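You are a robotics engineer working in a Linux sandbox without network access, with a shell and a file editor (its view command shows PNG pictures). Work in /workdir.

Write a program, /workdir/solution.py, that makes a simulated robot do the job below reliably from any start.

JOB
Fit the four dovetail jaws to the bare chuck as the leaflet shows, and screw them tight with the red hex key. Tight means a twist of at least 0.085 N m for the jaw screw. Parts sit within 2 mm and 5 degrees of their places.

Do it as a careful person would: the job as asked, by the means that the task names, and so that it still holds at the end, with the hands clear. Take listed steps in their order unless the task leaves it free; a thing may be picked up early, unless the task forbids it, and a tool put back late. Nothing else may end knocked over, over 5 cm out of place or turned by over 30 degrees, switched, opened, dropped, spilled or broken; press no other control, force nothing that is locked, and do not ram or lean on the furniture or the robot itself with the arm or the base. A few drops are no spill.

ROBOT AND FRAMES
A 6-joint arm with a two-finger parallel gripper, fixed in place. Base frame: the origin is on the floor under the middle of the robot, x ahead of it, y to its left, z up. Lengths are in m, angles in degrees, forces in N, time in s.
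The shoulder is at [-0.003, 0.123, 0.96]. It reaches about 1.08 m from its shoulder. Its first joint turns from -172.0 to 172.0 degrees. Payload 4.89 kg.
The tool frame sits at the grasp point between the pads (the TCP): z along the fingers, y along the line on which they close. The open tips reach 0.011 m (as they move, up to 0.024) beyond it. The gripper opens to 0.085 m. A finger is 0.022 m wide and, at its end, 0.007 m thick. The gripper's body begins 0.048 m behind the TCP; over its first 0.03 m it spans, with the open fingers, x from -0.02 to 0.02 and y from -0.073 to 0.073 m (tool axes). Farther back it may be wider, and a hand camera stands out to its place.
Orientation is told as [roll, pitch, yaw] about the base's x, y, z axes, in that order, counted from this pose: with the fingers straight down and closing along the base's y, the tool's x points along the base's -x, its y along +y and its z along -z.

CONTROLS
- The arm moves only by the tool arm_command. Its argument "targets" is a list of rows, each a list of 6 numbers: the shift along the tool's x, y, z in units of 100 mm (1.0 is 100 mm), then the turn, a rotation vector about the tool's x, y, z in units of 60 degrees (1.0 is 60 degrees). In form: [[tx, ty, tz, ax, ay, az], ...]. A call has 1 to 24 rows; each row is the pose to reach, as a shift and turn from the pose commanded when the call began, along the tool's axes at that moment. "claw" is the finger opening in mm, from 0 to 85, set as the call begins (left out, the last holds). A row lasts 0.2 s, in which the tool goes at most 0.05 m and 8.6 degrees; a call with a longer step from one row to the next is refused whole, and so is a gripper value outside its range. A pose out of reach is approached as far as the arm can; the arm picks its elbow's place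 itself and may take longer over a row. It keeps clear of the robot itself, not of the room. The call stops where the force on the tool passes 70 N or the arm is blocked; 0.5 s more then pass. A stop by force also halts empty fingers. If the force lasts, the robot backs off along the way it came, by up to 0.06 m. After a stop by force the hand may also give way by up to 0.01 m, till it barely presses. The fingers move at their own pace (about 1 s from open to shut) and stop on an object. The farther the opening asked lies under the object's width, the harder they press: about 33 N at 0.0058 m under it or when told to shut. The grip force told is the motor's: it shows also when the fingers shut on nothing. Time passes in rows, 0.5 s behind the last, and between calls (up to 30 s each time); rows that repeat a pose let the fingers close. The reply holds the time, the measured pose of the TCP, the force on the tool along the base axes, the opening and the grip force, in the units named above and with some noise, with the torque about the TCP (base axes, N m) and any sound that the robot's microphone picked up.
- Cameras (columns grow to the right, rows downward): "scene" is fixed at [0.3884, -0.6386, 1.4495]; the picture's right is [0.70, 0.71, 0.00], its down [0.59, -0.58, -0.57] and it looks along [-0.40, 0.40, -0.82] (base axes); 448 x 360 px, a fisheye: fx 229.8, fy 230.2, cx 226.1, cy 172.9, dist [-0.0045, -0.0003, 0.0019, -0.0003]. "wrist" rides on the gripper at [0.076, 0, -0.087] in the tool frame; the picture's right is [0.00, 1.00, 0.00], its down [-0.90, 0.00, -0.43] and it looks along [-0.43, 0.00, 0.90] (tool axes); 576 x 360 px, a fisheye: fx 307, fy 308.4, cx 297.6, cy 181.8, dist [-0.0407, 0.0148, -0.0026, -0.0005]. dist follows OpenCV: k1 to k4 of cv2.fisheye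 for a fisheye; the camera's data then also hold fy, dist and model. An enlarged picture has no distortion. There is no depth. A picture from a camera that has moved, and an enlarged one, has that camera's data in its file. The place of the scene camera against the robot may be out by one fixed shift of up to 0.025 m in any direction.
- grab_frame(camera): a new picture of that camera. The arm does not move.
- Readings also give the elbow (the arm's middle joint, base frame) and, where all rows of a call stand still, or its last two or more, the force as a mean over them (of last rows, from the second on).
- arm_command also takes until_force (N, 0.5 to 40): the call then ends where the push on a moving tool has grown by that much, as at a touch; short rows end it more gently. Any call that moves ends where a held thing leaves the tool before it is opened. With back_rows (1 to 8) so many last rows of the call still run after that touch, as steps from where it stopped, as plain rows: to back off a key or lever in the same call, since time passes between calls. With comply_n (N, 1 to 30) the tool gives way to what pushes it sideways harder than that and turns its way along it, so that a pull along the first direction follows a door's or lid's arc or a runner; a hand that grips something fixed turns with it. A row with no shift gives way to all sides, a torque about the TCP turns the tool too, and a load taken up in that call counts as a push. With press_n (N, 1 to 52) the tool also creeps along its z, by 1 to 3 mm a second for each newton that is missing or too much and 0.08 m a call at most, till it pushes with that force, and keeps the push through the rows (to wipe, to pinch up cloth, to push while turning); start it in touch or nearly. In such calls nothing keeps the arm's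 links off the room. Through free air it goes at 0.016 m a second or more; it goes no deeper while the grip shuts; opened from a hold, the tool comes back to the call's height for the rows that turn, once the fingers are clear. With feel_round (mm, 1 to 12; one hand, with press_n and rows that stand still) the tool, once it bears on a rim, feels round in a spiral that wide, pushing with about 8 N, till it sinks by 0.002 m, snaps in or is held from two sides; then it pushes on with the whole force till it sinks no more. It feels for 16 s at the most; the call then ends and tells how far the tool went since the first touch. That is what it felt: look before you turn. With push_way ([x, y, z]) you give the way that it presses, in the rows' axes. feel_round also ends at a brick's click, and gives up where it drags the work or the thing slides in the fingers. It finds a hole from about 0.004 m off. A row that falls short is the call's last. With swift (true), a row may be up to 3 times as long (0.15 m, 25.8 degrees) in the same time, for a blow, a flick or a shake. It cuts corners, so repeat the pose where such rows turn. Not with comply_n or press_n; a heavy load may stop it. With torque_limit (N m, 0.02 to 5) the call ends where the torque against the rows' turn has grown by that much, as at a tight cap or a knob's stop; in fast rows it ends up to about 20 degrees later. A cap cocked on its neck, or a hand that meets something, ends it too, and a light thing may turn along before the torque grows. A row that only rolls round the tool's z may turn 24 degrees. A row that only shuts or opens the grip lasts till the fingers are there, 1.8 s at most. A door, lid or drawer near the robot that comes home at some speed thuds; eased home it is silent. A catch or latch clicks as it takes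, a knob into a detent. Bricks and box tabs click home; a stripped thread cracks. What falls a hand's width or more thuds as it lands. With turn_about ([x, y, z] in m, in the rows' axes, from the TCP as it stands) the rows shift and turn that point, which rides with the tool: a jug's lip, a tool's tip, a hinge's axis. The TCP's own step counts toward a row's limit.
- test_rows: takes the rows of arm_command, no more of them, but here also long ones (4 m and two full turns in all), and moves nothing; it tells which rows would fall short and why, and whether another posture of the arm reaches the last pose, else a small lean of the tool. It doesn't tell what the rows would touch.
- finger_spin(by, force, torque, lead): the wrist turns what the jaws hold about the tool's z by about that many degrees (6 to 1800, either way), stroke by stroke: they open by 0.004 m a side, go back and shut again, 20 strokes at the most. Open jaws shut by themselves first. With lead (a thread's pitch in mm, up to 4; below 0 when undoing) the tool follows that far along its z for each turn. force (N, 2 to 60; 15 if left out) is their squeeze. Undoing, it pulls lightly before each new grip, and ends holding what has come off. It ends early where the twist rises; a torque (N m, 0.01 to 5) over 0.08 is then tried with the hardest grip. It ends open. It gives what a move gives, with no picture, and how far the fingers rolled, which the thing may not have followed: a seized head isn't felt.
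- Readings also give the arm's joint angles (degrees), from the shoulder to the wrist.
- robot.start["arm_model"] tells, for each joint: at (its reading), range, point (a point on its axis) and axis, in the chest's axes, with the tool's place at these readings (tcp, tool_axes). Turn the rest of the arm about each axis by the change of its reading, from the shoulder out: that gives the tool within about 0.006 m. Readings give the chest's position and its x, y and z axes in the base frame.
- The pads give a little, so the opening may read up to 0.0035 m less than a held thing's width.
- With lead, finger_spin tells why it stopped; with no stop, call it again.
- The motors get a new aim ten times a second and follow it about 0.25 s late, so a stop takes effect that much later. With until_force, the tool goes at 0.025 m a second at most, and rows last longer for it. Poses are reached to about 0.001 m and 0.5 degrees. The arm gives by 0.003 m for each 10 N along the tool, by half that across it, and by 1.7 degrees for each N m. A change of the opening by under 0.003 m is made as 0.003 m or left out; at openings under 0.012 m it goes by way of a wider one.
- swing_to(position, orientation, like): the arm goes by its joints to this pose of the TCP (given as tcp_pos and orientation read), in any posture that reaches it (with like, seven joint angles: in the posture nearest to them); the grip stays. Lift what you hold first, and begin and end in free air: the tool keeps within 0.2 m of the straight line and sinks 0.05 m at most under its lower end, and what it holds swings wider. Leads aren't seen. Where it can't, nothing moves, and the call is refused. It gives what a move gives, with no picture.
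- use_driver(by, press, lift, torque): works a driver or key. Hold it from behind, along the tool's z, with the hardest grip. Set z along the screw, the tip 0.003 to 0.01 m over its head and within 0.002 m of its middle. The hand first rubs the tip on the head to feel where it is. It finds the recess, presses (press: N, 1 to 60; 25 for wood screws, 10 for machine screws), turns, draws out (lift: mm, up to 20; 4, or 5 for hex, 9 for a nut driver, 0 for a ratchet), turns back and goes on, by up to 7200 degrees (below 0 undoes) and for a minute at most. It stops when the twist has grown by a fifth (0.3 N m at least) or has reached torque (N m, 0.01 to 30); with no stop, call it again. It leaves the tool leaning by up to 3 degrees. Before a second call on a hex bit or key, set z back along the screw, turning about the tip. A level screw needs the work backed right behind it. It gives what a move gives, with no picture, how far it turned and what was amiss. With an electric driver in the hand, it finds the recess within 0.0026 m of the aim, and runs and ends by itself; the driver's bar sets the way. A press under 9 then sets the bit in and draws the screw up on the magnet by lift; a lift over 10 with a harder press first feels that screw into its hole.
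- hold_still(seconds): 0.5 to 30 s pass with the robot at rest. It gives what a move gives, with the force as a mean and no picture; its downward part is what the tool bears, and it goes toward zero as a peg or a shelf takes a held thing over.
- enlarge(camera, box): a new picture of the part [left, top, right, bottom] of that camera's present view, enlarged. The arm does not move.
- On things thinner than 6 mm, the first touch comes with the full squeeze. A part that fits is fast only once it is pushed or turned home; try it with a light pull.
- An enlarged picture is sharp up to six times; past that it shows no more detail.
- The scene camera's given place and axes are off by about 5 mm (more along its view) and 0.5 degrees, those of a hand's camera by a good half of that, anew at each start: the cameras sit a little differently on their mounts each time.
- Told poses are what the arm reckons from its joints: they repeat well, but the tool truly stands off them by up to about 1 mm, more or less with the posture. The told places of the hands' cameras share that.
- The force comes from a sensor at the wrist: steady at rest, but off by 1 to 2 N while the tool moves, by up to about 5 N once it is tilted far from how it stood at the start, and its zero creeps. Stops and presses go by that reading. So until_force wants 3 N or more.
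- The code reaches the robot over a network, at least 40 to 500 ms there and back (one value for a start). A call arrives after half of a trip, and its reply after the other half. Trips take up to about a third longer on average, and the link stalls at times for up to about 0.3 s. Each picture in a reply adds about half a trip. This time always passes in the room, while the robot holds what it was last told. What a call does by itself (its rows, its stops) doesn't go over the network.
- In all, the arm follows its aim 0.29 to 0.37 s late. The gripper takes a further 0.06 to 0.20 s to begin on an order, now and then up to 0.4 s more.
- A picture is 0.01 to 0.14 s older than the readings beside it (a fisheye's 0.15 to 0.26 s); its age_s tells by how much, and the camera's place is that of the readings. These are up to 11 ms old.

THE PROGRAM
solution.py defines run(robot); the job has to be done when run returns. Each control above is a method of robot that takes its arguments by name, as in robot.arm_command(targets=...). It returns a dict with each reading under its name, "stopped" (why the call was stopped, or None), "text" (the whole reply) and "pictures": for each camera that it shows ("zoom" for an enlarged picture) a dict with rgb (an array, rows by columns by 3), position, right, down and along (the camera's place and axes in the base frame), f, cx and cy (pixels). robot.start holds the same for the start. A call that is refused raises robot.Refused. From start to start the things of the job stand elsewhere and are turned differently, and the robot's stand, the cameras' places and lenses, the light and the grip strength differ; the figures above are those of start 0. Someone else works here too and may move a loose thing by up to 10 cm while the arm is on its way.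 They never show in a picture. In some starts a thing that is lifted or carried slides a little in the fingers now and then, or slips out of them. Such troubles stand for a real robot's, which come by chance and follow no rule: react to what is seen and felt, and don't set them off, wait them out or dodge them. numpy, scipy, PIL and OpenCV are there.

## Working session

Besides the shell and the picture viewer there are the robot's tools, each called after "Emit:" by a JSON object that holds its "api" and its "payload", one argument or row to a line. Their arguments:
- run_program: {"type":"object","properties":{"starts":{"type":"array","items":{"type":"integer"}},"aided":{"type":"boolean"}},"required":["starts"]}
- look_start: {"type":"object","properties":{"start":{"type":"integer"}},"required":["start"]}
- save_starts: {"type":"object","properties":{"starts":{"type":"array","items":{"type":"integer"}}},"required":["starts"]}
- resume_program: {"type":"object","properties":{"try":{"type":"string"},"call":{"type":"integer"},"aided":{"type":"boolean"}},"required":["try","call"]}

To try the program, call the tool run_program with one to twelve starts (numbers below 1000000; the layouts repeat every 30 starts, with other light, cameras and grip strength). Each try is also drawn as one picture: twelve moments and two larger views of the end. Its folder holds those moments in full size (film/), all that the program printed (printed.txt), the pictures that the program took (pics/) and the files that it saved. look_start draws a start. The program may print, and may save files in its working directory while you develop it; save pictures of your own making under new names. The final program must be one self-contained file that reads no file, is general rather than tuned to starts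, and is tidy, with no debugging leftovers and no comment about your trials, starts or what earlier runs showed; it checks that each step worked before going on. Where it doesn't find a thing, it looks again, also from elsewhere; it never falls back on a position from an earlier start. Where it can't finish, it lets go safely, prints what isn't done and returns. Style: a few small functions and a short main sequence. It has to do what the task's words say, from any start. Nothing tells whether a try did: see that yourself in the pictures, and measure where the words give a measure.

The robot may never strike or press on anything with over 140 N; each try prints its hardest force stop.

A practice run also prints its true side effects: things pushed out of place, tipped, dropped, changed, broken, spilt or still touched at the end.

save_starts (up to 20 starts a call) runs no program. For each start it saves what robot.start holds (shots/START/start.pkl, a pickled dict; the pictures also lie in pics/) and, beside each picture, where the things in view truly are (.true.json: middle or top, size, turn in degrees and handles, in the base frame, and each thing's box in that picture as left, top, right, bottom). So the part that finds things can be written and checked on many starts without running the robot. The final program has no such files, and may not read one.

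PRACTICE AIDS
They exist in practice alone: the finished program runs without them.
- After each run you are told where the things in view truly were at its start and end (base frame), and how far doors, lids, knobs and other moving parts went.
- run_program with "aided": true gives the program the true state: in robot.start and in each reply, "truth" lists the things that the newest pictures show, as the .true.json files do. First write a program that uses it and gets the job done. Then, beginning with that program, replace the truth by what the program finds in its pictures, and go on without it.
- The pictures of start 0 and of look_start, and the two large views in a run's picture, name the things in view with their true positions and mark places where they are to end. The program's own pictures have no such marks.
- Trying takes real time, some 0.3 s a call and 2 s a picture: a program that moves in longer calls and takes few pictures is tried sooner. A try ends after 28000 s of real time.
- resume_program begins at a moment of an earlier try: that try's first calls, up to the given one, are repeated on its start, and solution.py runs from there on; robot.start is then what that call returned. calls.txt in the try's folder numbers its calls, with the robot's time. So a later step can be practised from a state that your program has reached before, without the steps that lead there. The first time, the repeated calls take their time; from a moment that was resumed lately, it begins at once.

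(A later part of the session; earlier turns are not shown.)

```bash
cd /workdir; wc -l src/*; cat src/b_job.py
```

```text
  344 src/a_vision.py
  835 src/b_job.py
   66 src/z_debug.py
 1245 total

def middle(thing):
    return placed(thing.pose, thing.part.solid.middle)


def upright(place):
    return tilt(place) < 10


def read(view, guess, reach=0.02, turns=range(-12, 13, 6)):
    """A thing that rests like the guess, within reach of it and turned by one of the turns, or None."""
    part = guess.part
    centre = pose(*placed(guess.pose, part.mark.middle))
    places = turned(inv(centre) @ guess.pose, [0] if part is SCREW else turns)
    score, best = spot(view, centre, reach, part.mark, part.colour, places)[0]
    fit = refine([view], part.mark, best, (5, 5, 0, 0, 0, 10 * (part is not SCREW)), colour=part.outline)
    dbg("read", part.name, score, fit.share, fit.pose)  #D
    return Thing(part, fit.pose) if fit.share > 0.55 and score > part.likeness[0] else None


# ---------------------------------------------------------------- parts and how to hold them

def jaw_grasps():
    """Across the wall or by the wall's ends; only an upright hand across the wall fits between the other jaws."""
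    ways = (90, 24, 12.7), (-90, 24, 12.7), (0, 50, 37), (180, 50, 37)
    for (turn, opening, width), lean in itertools.product(ways, range(-32, 33, 8)):
        tips = pose(0.0238, 0, 0.0145 + 0.011 * np.sin(np.radians(abs(lean))), yaw=turn) @ DOWN @ pose(pitch=lean)
        yield Grasp(tips @ pose(z=-0.0243), opening, width, abs(lean) / 8 + opening / 24, lean == 0 and opening == 24)


# A part is spotted by its mark, the piece of its solid that has the colour, with a correlation above its likeness:
# the first where it stands as usual, the second where it has fallen.
# Its sags (mm) are how far it may have sunk between the pads, its tumbles the ways in which it may lie.
# A pinch is a point on a part (mm), the line along which the pads may close there, and the width between them;
# slanted lines are a last choice for cramped places.
# In a screw's usual grasp the pads sit outward of it, to pass the jaw's wall.
X, Y, Z = np.eye(3)
JAW = Part("jaw", JAW_SHAPE, JAW_SHAPE, GREY, None, (0, 0.5), (0, 4),
           tumbles(JAW_SHAPE, (0, 22, 45, 68, 90, 115, 141, 160, 180), range(0, 360, 24)), list(jaw_grasps()),
           [((23.8, 0, 20), X, 12.7), ((22.9, 0, 22), Y, 37), ((37.2, 0, 7), Y, 64.2),
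            ((36, 20, 6), Z, 11.5), ((36, -20, 6), Z, 11.5)])
SCREW = Part("screw", SCREW_SHAPE, SCREW_SHAPE, BLACK, DARK, (0.6, 0.68), (0,),
             tumbles(SCREW_SHAPE, (60, 78, 100, 120, 180), [0]),
             [Grasp(pose(0.005, 0, 0.019, yaw=turn) @ DOWN, 20, 9.7, 0, True) for turn in (180, 0)],
             [((0, 0, z), np.array(line), width) for z, width in ((-3, 9.7), (-13, 5.5))
              for line in ring(1, 0, 0, range(0, 180, 30))] + [((0, 0, -9), Z, 18)] +
             [((0, 0, -8), np.array(line), width) for slant, width in ((30, 19), (60, 15))
              for line in ring(np.sin(np.radians(slant)), np.cos(np.radians(slant)), 0, range(0, 360, 45))])
KEY = Part("key", KEY_SHAPE, HANDLE, RED, None, (0.76, 0.68), (0, 3, 6, 9),
           tumbles(HANDLE, (70, 90, 110, 180), range(0, 180, 20)),
           [Grasp(pose(z=-0.012, yaw=turn) @ DOWN, 30, 15.6, 0, True) for turn in (0, 180)],
           [((0, 0, -8), X, 71), ((0, 0, -8), Y, 15.6), ((22, 0, -8), Z, 15.6), ((-22, 0, -8), Z, 15.6)])


def pinch_grasps(thing):
    """Grasps for a thing that has fallen over or is hard to reach, each with the pose that the level pads give it."""
    for point, line, width in thing.part.pinches:
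        risk, line = 27 if 0 < abs(line[2]) < 1 else 15, thing.pose[:3, :3] @ line
        frame = pose(*placed(thing.pose, np.array(point) * MM), yaw=heading(line))
        place = frame @ pose(pitch=np.degrees(np.arcsin(0.999 * line[2]))) @ inv(frame) @ thing.pose
        for turn, lean, offset, depth in itertools.product((90, -90), range(-LEAN, LEAN + 1, 10), (-9, -6, 0, 6, 9), (3.5, 6)):
            tips = inv(place) @ frame @ pose(yaw=turn) @ DOWN @ pose(pitch=lean) @ pose(offset * MM, 0, depth * MM)
            x, y, z = placed(inv(tips), thing.part.solid.samples[:, 0]).T / MM
            in_the_way = (abs(x) < 12) & (abs(y) > width / 2 + 1.5) & (z < 1) | (x > -40) & (z < -65)
            if abs(line[2]) < 0.5 and not in_the_way.any():
                slant = tilt(tips @ DOWN)
                cost = slant / 10 + 4 * (slant > LEAN) + (lean / 30) ** 2 + abs(offset) / 6 - depth / 2 + 3 * abs(line[2]) + risk
                yield place, Grasp(tips @ pose(z=-fingertip(width) * MM), min(85, width + 12), width, cost, False)


def grasps(thing):
    """All grasps on a thing, each with the pose that the thing then has."""
    if upright(thing.pose):
        spins = (0, 180) if thing.part is SCREW else (0,)
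        yield from ((thing.pose @ pose(yaw=spin), grasp) for grasp in thing.part.grasps for spin in spins)
    if thing.part is JAW or not upright(thing.pose):
        yield from pinch_grasps(thing)


# ---------------------------------------------------------------- moving

def posture(tool):
    """The arm's heading, the angle of its last joint, its stretch from the shoulder and where its wrist joints lie."""
    wrist, shoulder = placed(tool, (0, 0, -0.242)), (0.06, 0, 0.96)
    swing = heading(wrist - shoulder) - np.degrees(np.arcsin(0.133 / max(0.133, norm((wrist - shoulder)[:2]))))
    side = pose(yaw=swing)[:3, 1]
    outward = unit(np.cross(tool[:3, 2], side))
    joints = [wrist, wrist - 0.1 * outward, wrist - 0.1 * outward - 0.133 * side]
    return Posture(swing, heading((-outward @ tool[:3, 0], outward @ tool[:3, 1])), norm(joints[2] - shoulder), joints)


def hand_balls(opening):
    """Balls (x, y, z, radius) that cover the hand, in the tool frame."""
    balls = [(0, 0, -75, 38), (0, 0, -120, 40), (0, 0, -170, 45), (76, 0, -100, 30), (40, 0, -110, 30)]
    half, tip = opening / 2, fingertip(opening - 12)
    for side in (-1, 1):
        balls += [(x, side * (half + 3.5), tip - 5.3, 5) for x in (-7, 7)]
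        balls += [(x, side * (half + y), tip, 0) for x in (-11, 11) for y in (0, 7)]
        balls += [(0, side * (half + 8), tip - 26, 12), (0, side * (half + 18), -25, 16), (0, side * 45, -55, 22)]
    return np.array(balls) * MM


class Hand:
    """The arm, the fingers and the wrist camera. The load is the thing held, in the tool frame."""

    def __init__(self, robot):
        self.robot, self.camera_error = robot, np.eye(4)
        self.load = self.grasp = None
        self.note(robot.start)
        self.first = self.look()

    def note(self, reply):
        self.pose = pose(*reply["tcp_pos"], *reply["orientation"]) @ DOWN
        self.width, self.force = reply["grip_width"] / MM, norm(reply["wrist_force"])
        if self.load and self.width < self.grasp.width / 2:
            name, self.load = self.load.part.name, None
            raise Mishap(f"the {name} slipped out of the fingers")
        return reply["stopped"]

    def send(self, steps, **options):
        rows = [[*step[:3, 3] * 10, *Rotation.from_matrix(step[:3, :3]).as_rotvec(degrees=True) / 60] for step in steps]
        return self.note(self.robot.arm_command(targets=np.array(rows).tolist(), **options))

    def path(self, goal):
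        """Steps along the straight line to the goal that turn the way the last joint can go."""
        start, end = posture(self.pose), posture(goal)
        turn, shift = end.twist - end.swing - start.twist + start.swing, inv(self.pose) @ goal
        lean = Rotation.from_matrix((shift @ pose(yaw=-turn))[:3, :3]).as_rotvec()
        count = int(max(norm(shift[:3, 3]) / 0.04, (abs(turn) + np.degrees(norm(lean))) / 8)) + 1
        for share in np.arange(1, count + 1) / count:
            step = pose(*shift[:3, 3] * share, yaw=turn * share)
            step[:3, :3] = Rotation.from_rotvec(lean * share).as_matrix() @ step[:3, :3]
            yield step

    def move(self, goal, within=0.004, **options):
        """Goes to the goal through free air."""
        for _ in range(4):
            start, steps = self.pose, list(self.path(goal))[:20]
            stopped = self.send(steps + steps[-1:], **options)
            if stopped or self.force > 12:
                self.send([next(self.path(start))])
                raise Mishap(stopped or "the hand met something")
            if distance(self.pose, goal) < within:
                return
        raise Mishap("the arm fell short")

    def miss(self, goal):
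        """The way, in the tool frame, from the fingertips or the foot of the load to where the goal has them."""
        point = (0, 0, 0.024)
        if self.load:
            solid = self.load.part.solid
            point = placed(self.load.pose, (*solid.middle[:2], solid.corners[:, 2].min()))
        return placed(inv(self.pose) @ goal, point) - point

    def above(self, goal):
        return -self.pose[2, :3] @ self.miss(goal)

    def shift(self, way, **options):
        count = int(norm(way) / 0.02) + 1
        return self.send([pose(*way * min(1, row / count)) for row in range(1, count + 2)], **options)

    def aim(self, goal, **options):
        """Goes to the goal as exactly as the arm can."""
        self.move(goal, **options)
        for _ in range(3):
            if norm(self.miss(goal)) > 0.25 * MM:
                self.shift(self.miss(goal))

    def touch(self, goal, force=4):
        """Goes gently towards the goal; tells whether something was in the way."""
        return bool(self.shift(self.miss(goal), until_force=force))

    def lift(self, height):
        stopped = self.shift(self.pose[2, :3] * height)
        if stopped:
            raise Mishap(stopped)

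    def press(self, force, **options):
        self.send([np.eye(4)] * 4, press_n=force, push_way=(-self.pose[2, :3]).tolist(), **options)

    def grip(self, opening):
        self.send([np.eye(4)], claw=opening)

    def release(self):
        """Opens the fingers and draws them back."""
        self.load = None
        self.grip(self.grasp.opening - 3)
        self.shift(np.array([0, 0, -0.05]))

    def look(self, at=None, half=0.05):
        """The whole picture, or an enlargement of what lies within half of a point."""
        if at is None:
            return View(self.robot.grab_frame(camera="wrist")["pictures"]["wrist"], self.pose, self.width, self.camera_error)
        first = self.first
        point = placed(inv(first.pose) @ first.tool @ inv(self.pose), at[:3])
        reach = np.clip(half / norm(point) * first.lens["f"], 48, 180)
        u, v = np.clip(pixels(first.lens, point), reach, np.array(first.image.shape[1::-1]) - reach)
        box = [int(u - reach), int(v - reach), int(u + reach), int(v + reach)]
        return View(self.robot.enlarge(camera="wrist", box=box)["pictures"]["zoom"], self.pose, self.width, self.camera_error)

    def look_at(self, thing):
        return self.look(placed(thing.pose, thing.part.mark.middle), 0.012 + 0.55 * thing.part.mark.size)

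    def measure(self):
        """Sees how the load sits, for it may sink, slide or turn between the pads; tells whether it was clearly seen."""
        part, before, pads, fits = self.load.part, self.pose @ self.load.pose, self.pose @ pose(z=0.015), []
        view, firm = self.look_at(Thing(part, before)), self.grasp.direct and part is not JAW
        slack = (1, 0.5, 3, 0.5, 1.5 * (part is SCREW), 0) if firm else (3, 0.5, 3, 0.5, 4, 4 * (part is JAW))
        for slide, turn, twist in itertools.product((0, -4, 4), (0, -5, 5), (0, -6, 6)[:1 + 2 * (part is JAW)]):
            if all(fit.share < (0.5 if part is SCREW else 0.8) for fit in fits):
                guess = pads @ pose(slide * MM, pitch=turn, yaw=twist) @ inv(pads) @ before
                fits += [refine([view], part.solid, raised(guess, -sag * MM), slack, axes=self.pose, colour=part.outline)
                         for sag in part.sags]
        sideways = np.array([norm(placed(fit.pose - before, part.solid.corners)[:, :2], axis=1).max() for fit in fits])
        fit = fits[np.argmax([fit.share for fit in fits] - (30 if firm else 5) * sideways)]
        if fit.share > 0.6:
            self.load = Thing(part, inv(self.pose) @ (follow_blade(view, fit.pose) if firm and part is KEY else fit.pose))
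        dbg("measure", part.name, [round(f.share, 2) for f in (fits[0], fit)], self.load.pose @ self.grasp.pose)  #D
        return fit.share > 0.6

    def holding_at(self, goal):
        """The tool pose that has the load at the goal."""
        return goal @ inv(self.load.pose)


# ---------------------------------------------------------------- the workplace

def chuck_in(hand, view):
    """The chuck's pose, with x away from the robot, if the view shows its cross of dark slides."""
    for score, guess in spot(view, pose(*hand.pose[:2, 3], SLIDE_Z), 0.8, SLIDES, DARK, turned(pose(), range(0, 90, 6)), 2):
        if score > 0.5:
            close = hand.look(guess[:3, 3], 0.08)
            _, guess = spot(close, guess, 0.02, SLIDES, DARK, turned(pose(), range(-6, 7, 2)))[0]
            chuck, share, _ = refine([close], SLIDES, guess, (5, 5, 0, 0, 0, 3), colour=DARK)
            dbg("find_chuck", score, share, chuck)  #D
            if share > 0.5:
                return chuck @ pose(yaw=90 * round((heading(chuck[:, 3]) - heading(chuck[:, 0])) / 90))


def find_chuck(hand):
    """Looks round from above; while the chuck is not in sight, goes on to whatever looks most like the red key."""
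    place, keys = hand.pose[:2, 3], []
    for _ in range(4):
        for pitch, yaw in ((0, 0), (-20, 0), (-20, -35), (-20, 35), (-20, 70)):
            hand.move(pose(*place, 1.32, 0, pitch, yaw) @ DOWN @ pose(z=0.12), claw=85)
            view = hand.look()
            chuck = chuck_in(hand, view)
            if chuck is not None:
                return chuck
            keys += spot(view, pose(*place, KEY_Z), 0.8, HANDLE, RED, turned(pose(), range(0, 180, 12)), 2)
        _, key = max(keys, key=lambda match: match[0])
        keys = [(score - (gap(other, key) < 0.1), other) for score, other in keys]
        place = unit(key[:2, 3]) * np.clip(norm(key[:2, 3]) - 0.1, 0.55, 0.75)
    raise Mishap("the chuck is not to be seen")


def calibrate(hand, chuck):
    """Measures the chuck, and with it how the camera sits on the hand, from five sides."""
    views = []
    for x, y, z, yaw in ((-0.04, 0.06, 0.15, 0), (-0.04, -0.06, 0.15, 0), (0, 0, 0.06, 0), (0, 0, 0.06, -90), (0, 0, 0.06, 90)):
        hand.move(chuck @ pose(x, y, z, yaw=yaw) @ DOWN)
        views.append(hand.look(chuck[:3, 3], 0.07))
        if len(views) == 1:
            chuck = spot(views[0], chuck, 0.03, SLIDES, DARK, turned(pose(), range(-4, 5)))[0][1]
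    chuck, share, hand.camera_error = refine(views, SLIDES, chuck, (5, 5, 0, 0, 0, 3, 3, 3, 4, 0.4, 0.4, 0.4),
                                             (9, 6, 4, 2.5, 1.5, 1, 0.8))
    dbg("calibrate", share, chuck, hand.camera_error)  #D
    if share < 0.55:
        raise Mishap("the chuck could not be measured")
    return chuck


class Seat:
< truncated lines 278-498 >

def choose(bench, part, goal):
    """The easiest way to take a thing of the part to the goal: its cost, the thing, the thing's pose and the grasp."""
    plans = []
    for thing in bench.found(part):
        for place, grasp in grasps(thing):
            failures = sum(distance(place @ grasp.pose, failed) < 0.012 for failed in bench.failed_grasps)
            cost = bench.awkwardness(place @ grasp.pose, grasp.opening, thing) + grasp.cost
            plans.append((cost + 3 * (not suits(grasp, goal)) + 2 * failures, thing, place, grasp))
    return min(plans, key=lambda plan: plan[0], default=(np.inf, None, None, None))


def last_look(bench, thing):
    """The exact pose of an upright thing under the hand; a look from the side shows how the key leans."""
    hand = bench.hand
    view = hand.look_at(thing)
    seen = read(view, thing, 0.012)
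    if seen is None:
        raise Mishap(f"the {thing.part.name} is not where it was")
    if thing.part is not KEY:
        return seen.pose
    hand.move(min((hand.pose @ pose(yaw=turn) for turn in (70, -70)), key=lambda tool: bench.awkwardness(tool, 45)))
    return refine([view, hand.look(middle(seen), 0.06)], KEY_SHAPE, seen.pose, (3, 3, 1, 3, 3, 3)).pose


def grab(hand, part, place, grasp):
    """Closes the fingers on a thing just ahead of them, lifts it and sees how it sits."""
    hand.aim(place @ grasp.pose @ pose(z=-0.03), claw=grasp.opening)
    if hand.touch(place @ grasp.pose, 8) and norm(hand.miss(place @ grasp.pose)) > 0.003:
        raise Mishap("the fingers met something")
    hand.grip(0)
    hand.grasp = grasp
    if abs(hand.width - grasp.width) > 3:
        hand.release()
        raise Mishap(f"the fingers did not close on the {part.name}")
    centring = pose(y=-placed(inv(hand.pose) @ place, grasp.pose[:3, 3])[1])
    hand.load = Thing(part, centring @ inv(hand.pose) @ place)
    hand.lift(0.055)
    hand.measure()


def take(bench, thing, place, grasp):
    """Goes to a thing on the bench and lifts it."""
    hand, part = bench.hand, thing.part
    bench.things = [other for other in bench.things if other is not thing]
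    bench.failed_grasps.append(place @ grasp.pose)
    if part is KEY and not grasp.direct:
        bench.find_hole()
    hand.grip(min(85, grasp.opening + 15))
    bench.travel(place @ grasp.pose @ pose(z=-LOOK))
    if upright(thing.pose):
        place = last_look(bench, Thing(part, place))
        bench.vacated += [inv(bench.rack) @ place] if part is SCREW else []
    grab(hand, part, place, grasp)
    bench.failed_grasps.pop()


def fetch(bench, part, goal):
    """Takes a thing of the part in a grasp that suits the goal, setting it down to grasp it anew if need be."""
    for _ in range(8):
        for _ in range(2):
            if not bench.found(part):
                bench.survey(part)
        if not bench.found(part):
            raise Defeat(f"a {part.name} is nowhere to be seen")
        cost, thing, place, grasp = choose(bench, part, goal)
        dbg("plan", part.name, cost, *([] if thing is None else [thing.pose, place @ grasp.pose, grasp.opening, tilt(grasp.pose @ DOWN)]))  #D
        if cost < np.inf:
            take(bench, thing, place, grasp)
            if suits(grasp, goal):
                return
            put_away(bench, goal)
        elif part is not JAW and bench.pulled < 0.04 and any(upright(thing.pose) for thing in bench.found(part)):
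            slide_rack(bench, 0.025)
        else:
            raise Mishap(f"no {part.name} can be grasped")
    raise Defeat(f"no {part.name} can be brought into the right grasp")


def insert(bench, goal, rim, force):
    """Lowers the load to the goal, past a rim so far above it, feeling round where it meets the rim."""
    hand = bench.hand
    bench.travel(raised(hand.holding_at(goal), rim + 0.04))
    for _ in range(3):
        hand.measure()
        home = hand.holding_at(goal)
        hand.move(raised(home, rim + 0.024))
        if not hand.touch(raised(home, rim + 0.003)):
            hand.aim(raised(home, rim + 0.003))
            hand.touch(raised(home, -0.004))
            dbg("touch", hand.load.part.name, hand.miss(home) * 1000)  #D
            hand.press(force, **{"feel_round": 3} if hand.above(home) > rim / 3 else {})
            dbg("felt", hand.miss(home) * 1000)  #D
            if hand.above(home) < rim / 3:
                return hand.release()
        dbg("stuck", hand.miss(home) * 1000)  #D
        hand.lift(home[2, 3] + rim + 0.04 - hand.pose[2, 3])
    raise Mishap(f"the {hand.load.part.name} did not go in")


def park(bench, goal):
    """Sets the load down on a free patch of the bench: if it can be, a jaw upright and turned like the goal,
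    anything else lying with its top towards the robot."""
    hand, (part, held), options = bench.hand, bench.hand.load, []
    wanted, slant = 90 * (part is not JAW), tilt(DOWN @ held)
    for lean in (LEAN, 20):
        rest = tipped(DOWN @ held, np.clip(wanted, slant - lean, slant + lean))
        yaw = heading((inv(bench.frame) @ goal)[:, 0]) - heading(rest[:, 0]) if upright(rest) else -heading(-rest[:, 2])
        rest = pose(yaw=yaw) @ rest
        rest = pose(*-placed(rest, part.solid.middle)[:2], -part.solid.lowest(rest)) @ rest
        for x, y, turn in itertools.product(np.arange(-0.2, 0.13, 0.04), np.arange(-0.08, 0.17, 0.04),
                                            (0, -60, 60, -120, 120, 180)):
            room = bench.clearance(placed(bench.frame, [(x, y, 0)]), max(0.035, part.solid.size / 2))
            place = bench.frame @ pose(x, y, yaw=turn) @ rest
            if room > 0.01:
                cost = bench.awkwardness(raised(hand.holding_at(place), 0.008), hand.grasp.opening) - 50 * min(room, 0.04)
                options.append((cost + abs(turn) / (100 if upright(rest) else 30) + abs(tilt(rest) - wanted) / 2, place))
    cost, place = min(options, key=lambda option: option[0], default=(np.inf, None))
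    dbg("park", part.name, cost, place, slant)  #D
    if cost == np.inf:
        raise Mishap("there is no room on the bench")
    bench.travel(raised(hand.holding_at(place), 0.03))
    hand.touch(raised(hand.holding_at(place), -0.01))
    bench.things = bench.things + [Thing(part, place)] if upright(place) else []
    hand.release()


def set_down(bench, _):
    """Lowers the load, with the hand upright, onto whatever is under it."""
    hand = bench.hand
    hand.move(bench.inward(hand.pose, 0.92))
    if hand.touch(raised(hand.pose, -0.25)):
        hand.release()


def put_away(bench, goal):
    """Stands the key or a screw in the rack if the grasp allows it; all else goes on the bench."""
    hand, part, homes = bench.hand, bench.hand.load.part, []
    if part is KEY and hand.grasp.direct:
        bench.find_hole()
    if part is not JAW and tilt(DOWN @ hand.load.pose) < LEAN + 8:
        holes, turn = ([pose(z=KEY_Z - RACK_Z)], 180 if hand.grasp.direct else 60) if part is KEY else (bench.vacated, 45)
        homes = [bench.rack @ hole @ pose(yaw=yaw) for hole in holes for yaw in range(0, 360, turn)]
        homes = [home for home in homes if bench.is_new(Thing(part, home))]
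    costs = [bench.awkwardness(raised(hand.holding_at(home), 0.008), hand.grasp.opening) for home in homes]
    dbg("homes", np.sort(costs)[:4], tilt(DOWN @ hand.load.pose))  #D
    if min(costs, default=np.inf) == np.inf:
        return park(bench, goal)
    home = homes[np.argmin(costs)]
    if part is KEY:
        insert(bench, home, 0.027, 6)
        bench.add(Thing(KEY, home))
    else:
        insert(bench, raised(home, 0.006), 0.006, 5)
        bench.things = []


def slide_rack(bench, length):
    """Slides the rack along itself, towards the robot, to bring its far end within reach."""
    hand, tool = bench.hand, bench.rack @ pose(0, 0.17, 0.002, yaw=-90) @ DOWN
    bench.travel(raised(tool, 0.04), claw=76)
    if hand.touch(tool, 8):
        raise Mishap("the fingers met something")
    hand.grip(56)
    start = hand.pose
    hand.touch(start @ pose(length), 15)
    way = hand.pose @ inv(start)
    hand.grip(76)
    hand.lift(0.05)
    bench.pulled += (inv(start) @ hand.pose)[0, 3]
    bench.rack, bench.things = pose(*placed(way, bench.rack[:3, 3]) - bench.rack[:3, 3]) @ bench.rack, []


# ---------------------------------------------------------------- the steps, each with its check

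def inspect(bench, seat):
    """Notes whether the jaw and its screw are in this seat, seen from where the hand sets the screw."""
    grasp = next(grasp for grasp in SCREW.grasps if suits(grasp, seat.place))
    bench.travel(seat.place @ pose(0.039, 0, 0.08) @ grasp.pose, claw=50)
    view = bench.hand.look_at(Thing(JAW, seat.place))
    jaw, share, _ = refine([view], JAW_SHAPE, seat.place, (1.5, 1.5, 0, 0, 0, 1.5))
    seat.jaw = jaw if share > 0.64 and distance(jaw, seat.place) < 2 * MM else None
    seat.screwed = seat.jaw is not None and refine([view], SCREW_SHAPE, seat.screw(), (1, 1, 1), colour=DARK).share > 0.42
    dbg("inspect", seat.name, share, inv(seat.place) @ jaw, seat.jaw is not None and refine([view], SCREW_SHAPE, seat.screw(), (1, 1, 1), colour=DARK).share)  #D


def jaw_is_fitted(bench, seat):
    inspect(bench, seat)
    return seat.jaw is not None


def jaw_askew(bench, seat):
    """The pose of a jaw that sits askew on this seat, or None."""
    view, pin = bench.hand.look_at(Thing(JAW, seat.place)), seat.place @ pose(0.025, 0, 0.004)
    jaw, share, _ = max((refine([view], JAW_SHAPE, pin @ pose(*shift, yaw=turn) @ pose(-0.025), (3, 3, 1.5, 4, 4, 5))
                         for shift in square(0.004, 0.004).reshape(-1, 3) for turn in (0, -8, 8)), key=lambda fit: fit.share)
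    dbg("askew", share, inv(seat.place) @ jaw)  #D
    return jaw if share > 0.68 else None


def fit_jaw(bench, seat):
    """Sets a jaw on the seat: one that was left askew on it, or else one from the bench."""
    askew, seat.tried = jaw_askew(bench, seat) if seat.tried else None, False
    if askew is None:
        seat.tried = True
        fetch(bench, JAW, seat.place)
    else:
        grasp = next(grasp for grasp in JAW.grasps if suits(grasp, seat.place))
        bench.travel(raised(askew @ grasp.pose, 0.05), claw=grasp.opening)
        grab(bench.hand, JAW, askew, grasp)
        seat.tried = True
    insert(bench, seat.place, 0.005, 15)


def screw_is_set(bench, seat):
    persist(bench, seat, jaw_is_fitted, fit_jaw)
    return seat.screwed


def set_screw(bench, seat):
    fetch(bench, SCREW, seat.screw())
    insert(bench, seat.screw(), 0.0085, 5)


def key_tip(hand):
    return placed(hand.load.pose, (0, 0, -0.106))


def key_on_screw(bench, seat):
    """The upright tool pose that has the key's tip on the head of this screw."""
    return pose(*seat.screw()[:3, 3], yaw=heading(bench.frame[:, 0])) @ DOWN @ pose(*-key_tip(bench.hand))


def screw_is_tight(_, seat):
    return seat.tight


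def turn_screw(bench, seat):
    """Works the key for a spell; if it sits askew or has slid far, stands it in the rack to be taken anew.
    The screw is tight once its head is down on the jaw and the wrist still reads the twist, or the key stalls anew."""
    hand = bench.hand
    if hand.load is None:
        fetch(bench, KEY, bench.rack)
    bench.travel(raised(key_on_screw(bench, seat), 0.032))
    if not hand.measure() or norm(key_tip(hand)[:2]) > 0.004 or key_tip(hand)[2] > 0.109:
        return put_away(bench, bench.rack)
    dbg("tip", key_tip(hand) * 1000)  #D
    head = key_on_screw(bench, seat)
    hand.aim(raised(head, 0.008))
    if not hand.touch(raised(head, -0.016), 3):
        raise Mishap("the key did not meet the screw")
    dbg("head", hand.miss(head) * 1000)  #D
    hand.lift(0.006)
    reply = hand.robot.use_driver(by=2000, press=10, lift=5, torque=TWIST)
    stopped = hand.note(reply)
    hand.move(hand.pose @ pose(z=-0.025))
    hand.move(raised(head, 0.032))
    if stopped and "twist" in stopped:
        screw = refine([hand.look(seat.screw()[:3, 3], 0.025)], SCREW_SHAPE, seat.screw(0.0175), (0.3, 0.3, 3), colour=DARK).pose
        dbg("down", inv(seat.screw(0.0175)) @ screw)  #D
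        if screw[2, 3] < seat.screw(0.02)[2, 3]:
            seat.tight, seat.stalled = seat.stalled or reply["wrist_torque"][2] < -TWIST, True


def key_is_back(bench, _):
    if bench.hand.load is None:
        bench.survey(KEY)
    return any(upright(key.pose) and abs(wrapped(heading(key.pose[:, 0]) - heading(bench.rack[:, 0]), 180)) < 15
               for key in bench.found(KEY))


def put_key_back(bench, _):
    if bench.hand.load is None:
        fetch(bench, KEY, bench.rack)
    put_away(bench, bench.rack)


def rack_is_back(bench, _):
    return bench.pulled < 0.01


def slide_rack_back(bench, _):
    slide_rack(bench, -bench.pulled)


# ---------------------------------------------------------------- the job

def empty_hand(bench):
    for way in (put_away, put_away, park, set_down):
        with contextlib.suppress(Mishap, bench.hand.robot.Refused):
            if bench.hand.load:
                way(bench, bench.frame)


def persist(bench, seat, check, action):
    """Acts until the check passes. After a mishap it empties the hand and forgets where things were."""
    for _ in range(40):
        try:
            if check(bench, seat):
                return
            action(bench, seat)
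        except Mishap as mishap:
            print(f"Trying again: {mishap}.")
            dbg("MISHAP", mishap)  #D
            bench.hand.look()  #D
            empty_hand(bench)
            bench.things = []
            if bench.hand.load:
                raise Defeat(f"the {bench.hand.load.part.name} cannot be set down") from mishap
    raise Defeat("a step failed again and again")


def find_bench(hand):
    for _ in range(3):
        with contextlib.suppress(Mishap):
            return Bench(hand, calibrate(hand, find_chuck(hand)))
    raise Defeat("the chuck is not to be found")


def run(robot):
    try:
        bench = find_bench(Hand(robot))
    except (Defeat, robot.Refused) as reason:
        return print(f"Nothing is done: {reason}.")
    stages = (jaw_is_fitted, fit_jaw), (screw_is_set, set_screw), (screw_is_tight, turn_screw)
    steps = [(seat, *stage) for stage in stages for seat in bench.seats]
    steps += [(None, key_is_back, put_key_back), (None, rack_is_back, slide_rack_back)]
    try:
        while steps:
            save_state(bench, steps[0][2].__name__ + (steps[0][0].name if steps[0][0] else ""))  #D
            persist(bench, *steps[0])
            steps.pop(0)
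        print("All four jaws are fitted and screwed tight, and the key is back in the rack.")
    except (Defeat, robot.Refused) as reason:
        print(f"Stopped: {reason}. Not done:")
        dbg("DEFEAT", reason)  #D
        for seat, check, action in steps:
            if check is not rack_is_back or not rack_is_back(bench, seat):
                print("-", action.__name__.replace("_", " "), f"({seat.name})" if seat else "")
        empty_hand(bench)
```

```bash
cd /workdir; sed -n 275,500p src/b_job.py
```

```text
    def __init__(self, name, place):
        self.name, self.place, self.jaw = name, place, None
        self.tried = self.screwed = self.stalled = self.tight = False

    def screw(self, height=0.021):
        """The screw's pose with its top at this height over the jaw's foot."""
        return self.jaw @ pose(0.039, 0, height)


class Bench:
    """What stands round the chuck. Its frame lies on the bench under the chuck; the rack's lies at the
    mouth of the key's hole, with y along the rack."""

    def __init__(self, hand, chuck):
        self.hand, self.frame = hand, raised(chuck, BENCH_Z - SLIDE_Z)
        self.seats = [Seat(name, chuck @ pose(z=-0.003, yaw=yaw))
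                      for name, yaw in (("right", -90), ("left", 90), ("far", 0), ("near", 180))]
        self.things, self.failed_grasps, self.vacated, self.rack, self.pulled = [], [], [], None, 0.0
        self.left, self.leaflet = 0.2, (0, 0.2)
        self.measure_limits(self.overview())

    def overview(self, x=0.0, y=0.03):
        self.travel(self.frame @ pose(x, y, 0.36) @ DOWN)
        if self.hand.width < 80:
            self.hand.grip(85)
        return self.hand.look()

    def measure_limits(self, view):
        """Finds the bench's edge by the wall, and the foot of the leaflet."""
        grid = square(0.34, 0.004)
        x, y = grid[:, 0, 0], grid[0, :, 1]
        colours = view.colours(placed(self.frame, grid))
        across = np.median(colours[abs(x) < 0.16], 0)
        self.left = y[(norm(across - gaussian_filter1d(across, 4, axis=0), axis=1) * (y > 0.12)).argmax()] - 0.004
        wood = abs(colours @ GREY - np.median(across @ GREY)) < 0.25
        feet = x[np.cumsum(wood[:, abs(y) < 0.1] - 0.2, 0).argmax(0)]
        self.leaflet = theilslopes(feet, y[abs(y) < 0.1])[:2]
        dbg("limits", self.left, self.leaflet)  #D

    def bushes(self):
        return [self.rack @ pose(0, 0.0535 + 0.046 * index, 0.013, yaw=90) for index in (3, 2, 1, 0)]

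    def guesses(self, view, part):
        """Where an overview suggests that things of this part stand."""
        if part is SCREW:
            return self.bushes() if self.rack is not None else []
        if part is KEY:
            matches = spot(view, raised(self.frame, KEY_Z - BENCH_Z), 0.33, HANDLE, RED, turned(pose(), range(0, 180, 6)), 2)
        else:
            matches = spot(view, self.frame @ pose(-0.04, 0.04), 0.3, part.mark, GREY,
                           turned(pose(-0.0325), range(0, 360, 15)), 10)
        return [guess for score, guess in matches if score > 0.5 and self.on_bench(placed(guess, part.mark.middle))]

    def on_bench(self, point):
        x, y, _ = placed(inv(self.frame), point)
        return np.hypot(x, y) > 0.05 and x < np.polyval(self.leaflet, y) + 0.03 and -0.26 < y < self.left

    def is_new(self, thing):
        """Whether it is neither a known thing nor a piece of one."""
        apart = min(0.02, 0.6 * thing.part.solid.size)
        return all(norm(middle(thing) - middle(other)) > apart if other.part is thing.part else
                   cdist([middle(thing)], placed(other.pose, other.part.solid.samples[:, 0])).min() > 0.0045
                   for other in self.things)

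    def found(self, part):
        return [thing for thing in self.things if thing.part is part]

    def missing(self, part):
        loose = 1 if part is KEY else sum(seat.jaw is None if part is JAW else not seat.screwed for seat in self.seats)
        return loose > len(self.found(part))

    def search(self, view, part):
        """Adds the things of this part that an overview shows."""
        for guess in (Thing(part, place) for place in self.guesses(view, part)):
            if self.missing(part) and self.is_new(guess):
                thing = read(self.hand.look_at(guess), guess, 0.015, range(0, 360, 6) if part is JAW else range(-12, 13, 6))
                if thing and self.is_new(thing) and any(abs(placed(inv(self.frame), middle(thing))[:2]) > PLATE):
                    self.add(thing)

    def leads(self, views, part):
        """Where the overviews show something like a fallen thing of this part that no known thing explains, best first.
        Each lead is a few points on the line of sight."""
        plane, places = self.frame @ pose(-0.04, 0, 0.008), part.tumbles[::len(part.tumbles) // 40]
        matches = [(score, placed(guess, part.mark.middle), view.pose[:3, 3]) for view in views
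                   for score, guess in spot(view, plane, 0.28, part.mark, part.colour, places, 25) if score > 0.4]
        explained = [(placed(self.frame, (0, 0, 0.06)), 0.05)]
        for _, point, eye in sorted(matches, key=lambda match: -match[0]):
            known = explained + [(placed(thing.pose, thing.part.mark.middle), thing.part.mark.size / 2) for thing in self.things]
            if self.on_bench(point) and all(norm(np.cross(unit(point - eye), centre - eye)) > radius for centre, radius in known):
                explained.append((point, 0.008 + part.mark.size / 3))
                yield np.linspace(point, point + 0.03 * (eye - point) / (eye - point)[2], 3)

    def hunt(self, views, part):
        """Looks closely at each lead. A doubtful find counts only if there is no better and no grasp has failed on it."""
        doubtful = []
        for points in itertools.islice(self.leads(views, part), 20):
            likeness, place, share = study(self.close_views(points[1], 0.03 + 0.8 * part.mark.size), points, part)
            height = part.solid.lowest(place) - BENCH_Z
            thing = Thing(part, raised(place, max(0, -height)))
            if share > 0.48 and -0.006 < height < 0.04 and self.is_new(thing):
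                if likeness > part.likeness[1]:
                    dbg("hunt", part.name)  #D
                    self.add(thing)
                elif min(likeness, share) > 0.55 and all(gap(place, failed) > 0.03 for failed in self.failed_grasps):
                    doubtful.append((likeness + share, thing))
            if not self.missing(part):
                return
        if doubtful:
            dbg("hunt", "doubtful", max(doubtful, key=lambda find: find[0])[1].pose)  #D
            self.add(max(doubtful, key=lambda find: find[0])[1])

    def close_views(self, point, half):
        """Pictures of a point from the three sides where the least stands in the way."""
        def hindrance(tool):
            sight = np.linspace(point, placed(tool, CAMERA), 12)[1:]
            return (abs(posture(tool).twist) > 165) - self.clearance(sight, 0.3 * norm(sight - point, axis=1))

        tools = [self.inward(pose(*point, yaw=heading(point) + turn) @ DOWN, 0.92) for turn in range(-150, 151, 60)]
        tools = sorted(tools, key=hindrance)[:3]
        views = []
        for tool in sorted(tools, key=lambda tool: posture(tool).twist):
            self.travel(tool)
            views.append(self.hand.look(point, half))
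        return views

    def add(self, thing):
        if thing.part is KEY and upright(thing.pose) and (self.rack is None or gap(self.rack, thing.pose) > 0.015):
            self.rack = thing.pose @ pose(z=RACK_Z - KEY_Z, yaw=180 * (thing.pose[:3, 1] @ self.frame[:3, 0] > 0))
        self.things.append(thing)

    def survey(self, wanted):
        """Looks from more and more places until the key, the loose jaws and the wanted part are all found."""
        self.things, views, parts = [], [], (KEY, JAW, SCREW)[:2 + (wanted is SCREW)]
        for place in ((0, 0.03), (-0.18, 0.03), (-0.1, 0.14), (0, -0.12), (-0.2, -0.1)):
            if any(map(self.missing, parts)):
                views.append(self.overview(*place))
                for part in filter(self.missing, parts):
                    self.search(views[-1], part)
                if wanted is SCREW and self.missing(SCREW):
                    views.append(self.hand.look(self.frame[:3, 3], 0.11))
        for part in filter(self.missing, parts):
            self.hunt(views, part)

    def find_hole(self):
        """Measures where the key's hole is; a key in the hand hangs just over it."""
        tools = [raised(self.rack, 0.136) @ grasp.pose for grasp in KEY.grasps]
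        self.travel(min(tools, key=lambda tool: abs(posture(tool).twist)))
        score, hole = spot(self.hand.look(self.rack[:3, 3], 0.025), self.rack, 0.012, KEY_HOLE, DARK, [pose()])[0]
        dbg("key hole", score, inv(self.rack) @ hole)  #D
        if score > 0.6:
            self.rack = hole

    def clearance(self, centres, radii, but=None):
        """The least distance of some balls from the wall, the leaflet and all that stands on the bench."""
        x, y, z = placed(inv(self.frame), centres).T
        gaps = [self.left + 0.02 - y, np.polyval(self.leaflet, y) + 0.36 * z - x,
                np.maximum(y + 0.25, z - 0.045), np.maximum(y + 0.27, z - 0.08),
                np.max([abs(x) - PLATE[0], abs(y) - PLATE[1], z - 0.0075], 0)]
        gaps += [np.maximum(np.hypot(x, y) - radius, z - top) for radius, top in ((0.052, 0.09), (0.032, 0.103))]
        if self.rack is not None:
            x, y, z = placed(inv(self.rack), centres).T
            top = 0.013 if any(seat.jaw is None for seat in self.seats) else -0.001
            gaps.append(np.max([abs(x) - 0.032, abs(y - 0.1) - 0.122, z - top], 0))
        gaps += [cdist(centres, placed(thing.pose, thing.part.solid.samples[::4, 0])).min(1)
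                 for thing in self.things if thing is not but]
        return np.min(np.array(gaps) - radii)

    def awkwardness(self, tool, opening, but=None):
        """0 for a pose with room to spare, growing as it nears a limit; infinite past one."""
        arm, balls = posture(tool), hand_balls(opening)
        centres, radii = np.vstack([placed(tool, balls[:, :3]), arm.joints]), np.append(balls[:, 3], [0.06] * 3)
        ways = tool, raised(tool, 0.05), raised(tool, 0.11), raised(tool @ pose(z=-LOOK), 0.02)
        stretches = np.array([posture(way).stretch for way in ways])
        spare = min(STRETCH[1] - max(stretches - (0, 0, 0.005, 0.005)), min(stretches) - STRETCH[0])
        if spare < 0 or abs(arm.twist) > 160 or min(centres[:, 2] - radii) < BENCH_Z - 0.0005:
            return np.inf
        room = min(self.clearance(centres - back * tool[:3, 2], radii, but) for back in (0, LOOK / 4, LOOK))
        if room < 0:
            return np.inf
        return 10 * max(0, 1 - room / 0.015) ** 2 + 5 * max(0, 1 - spare / 0.015) ** 2 + abs(arm.twist) / 300

    def inward(self, tool, height):
        """The nearest place above this pose where the hand, pointing straight down, can turn freely."""
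        x, y, z = placed(inv(self.frame), tool[:3, 3])
        x, y = min(x, np.polyval(self.leaflet, y) - 0.07), min(y, self.left - 0.1)
        result = tipped(tool, 180)
        result[:3, 3] = placed(self.frame, (x, y, max(z, height - BENCH_Z)))
        result[:2, 3] *= min(1, 0.9 / norm(result[:2, 3]))
        return result

    def carry_low(self, goal):
        """Takes a jaw towards the goal without rising, as far as the way is free; tells whether that is all the way."""
        start, end = self.inward(self.hand.pose, 0), self.inward(goal, 0)
        way = np.linspace(start[:3, 3], (*end[:2, 3], start[2, 3]), 30)
        free = list(itertools.takewhile(lambda point: self.clearance(point[None], 0.047) > 0, way))
        if free and gap(self.hand.pose, goal) > 0.02:
            end[:3, 3] = free[-1]
            for stop in (start, end):
                if distance(self.hand.pose, stop) > 0.008:
                    self.hand.move(stop, 0.02)
        return len(free) == len(way)

    def travel(self, goal, **options):
        """Goes up, across above all that stands on the bench, and down to the goal."""
        hand, part = self.hand, self.hand.load and self.hand.load.part
        if part is JAW and self.carry_low(goal):
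            return hand.move(goal)
        height = max(0.905, 0.861 + norm(placed(hand.load.pose, part.solid.corners), axis=1).max() if part else 0)
        here, there = (raised(end, np.clip(height - end[2, 3], 0, 0.1)) for end in (hand.pose, goal))
        for stop in (here, self.inward(here, height), self.inward(there, height), there):
            if min(distance(here, there), distance(stop, hand.pose), distance(stop, goal)) > 0.008:
                hand.move(stop, 0.02)
        hand.move(goal, **options)


# ---------------------------------------------------------------- picking and placing

def suits(grasp, goal):
    return grasp.direct and abs(posture(goal @ grasp.pose).twist) < 150


def choose(bench, part, goal):
    """The easiest way to take a thing of the part to the goal: its cost, the thing, the thing's pose and the grasp."""
    plans = []
    for thing in bench.found(part):
```

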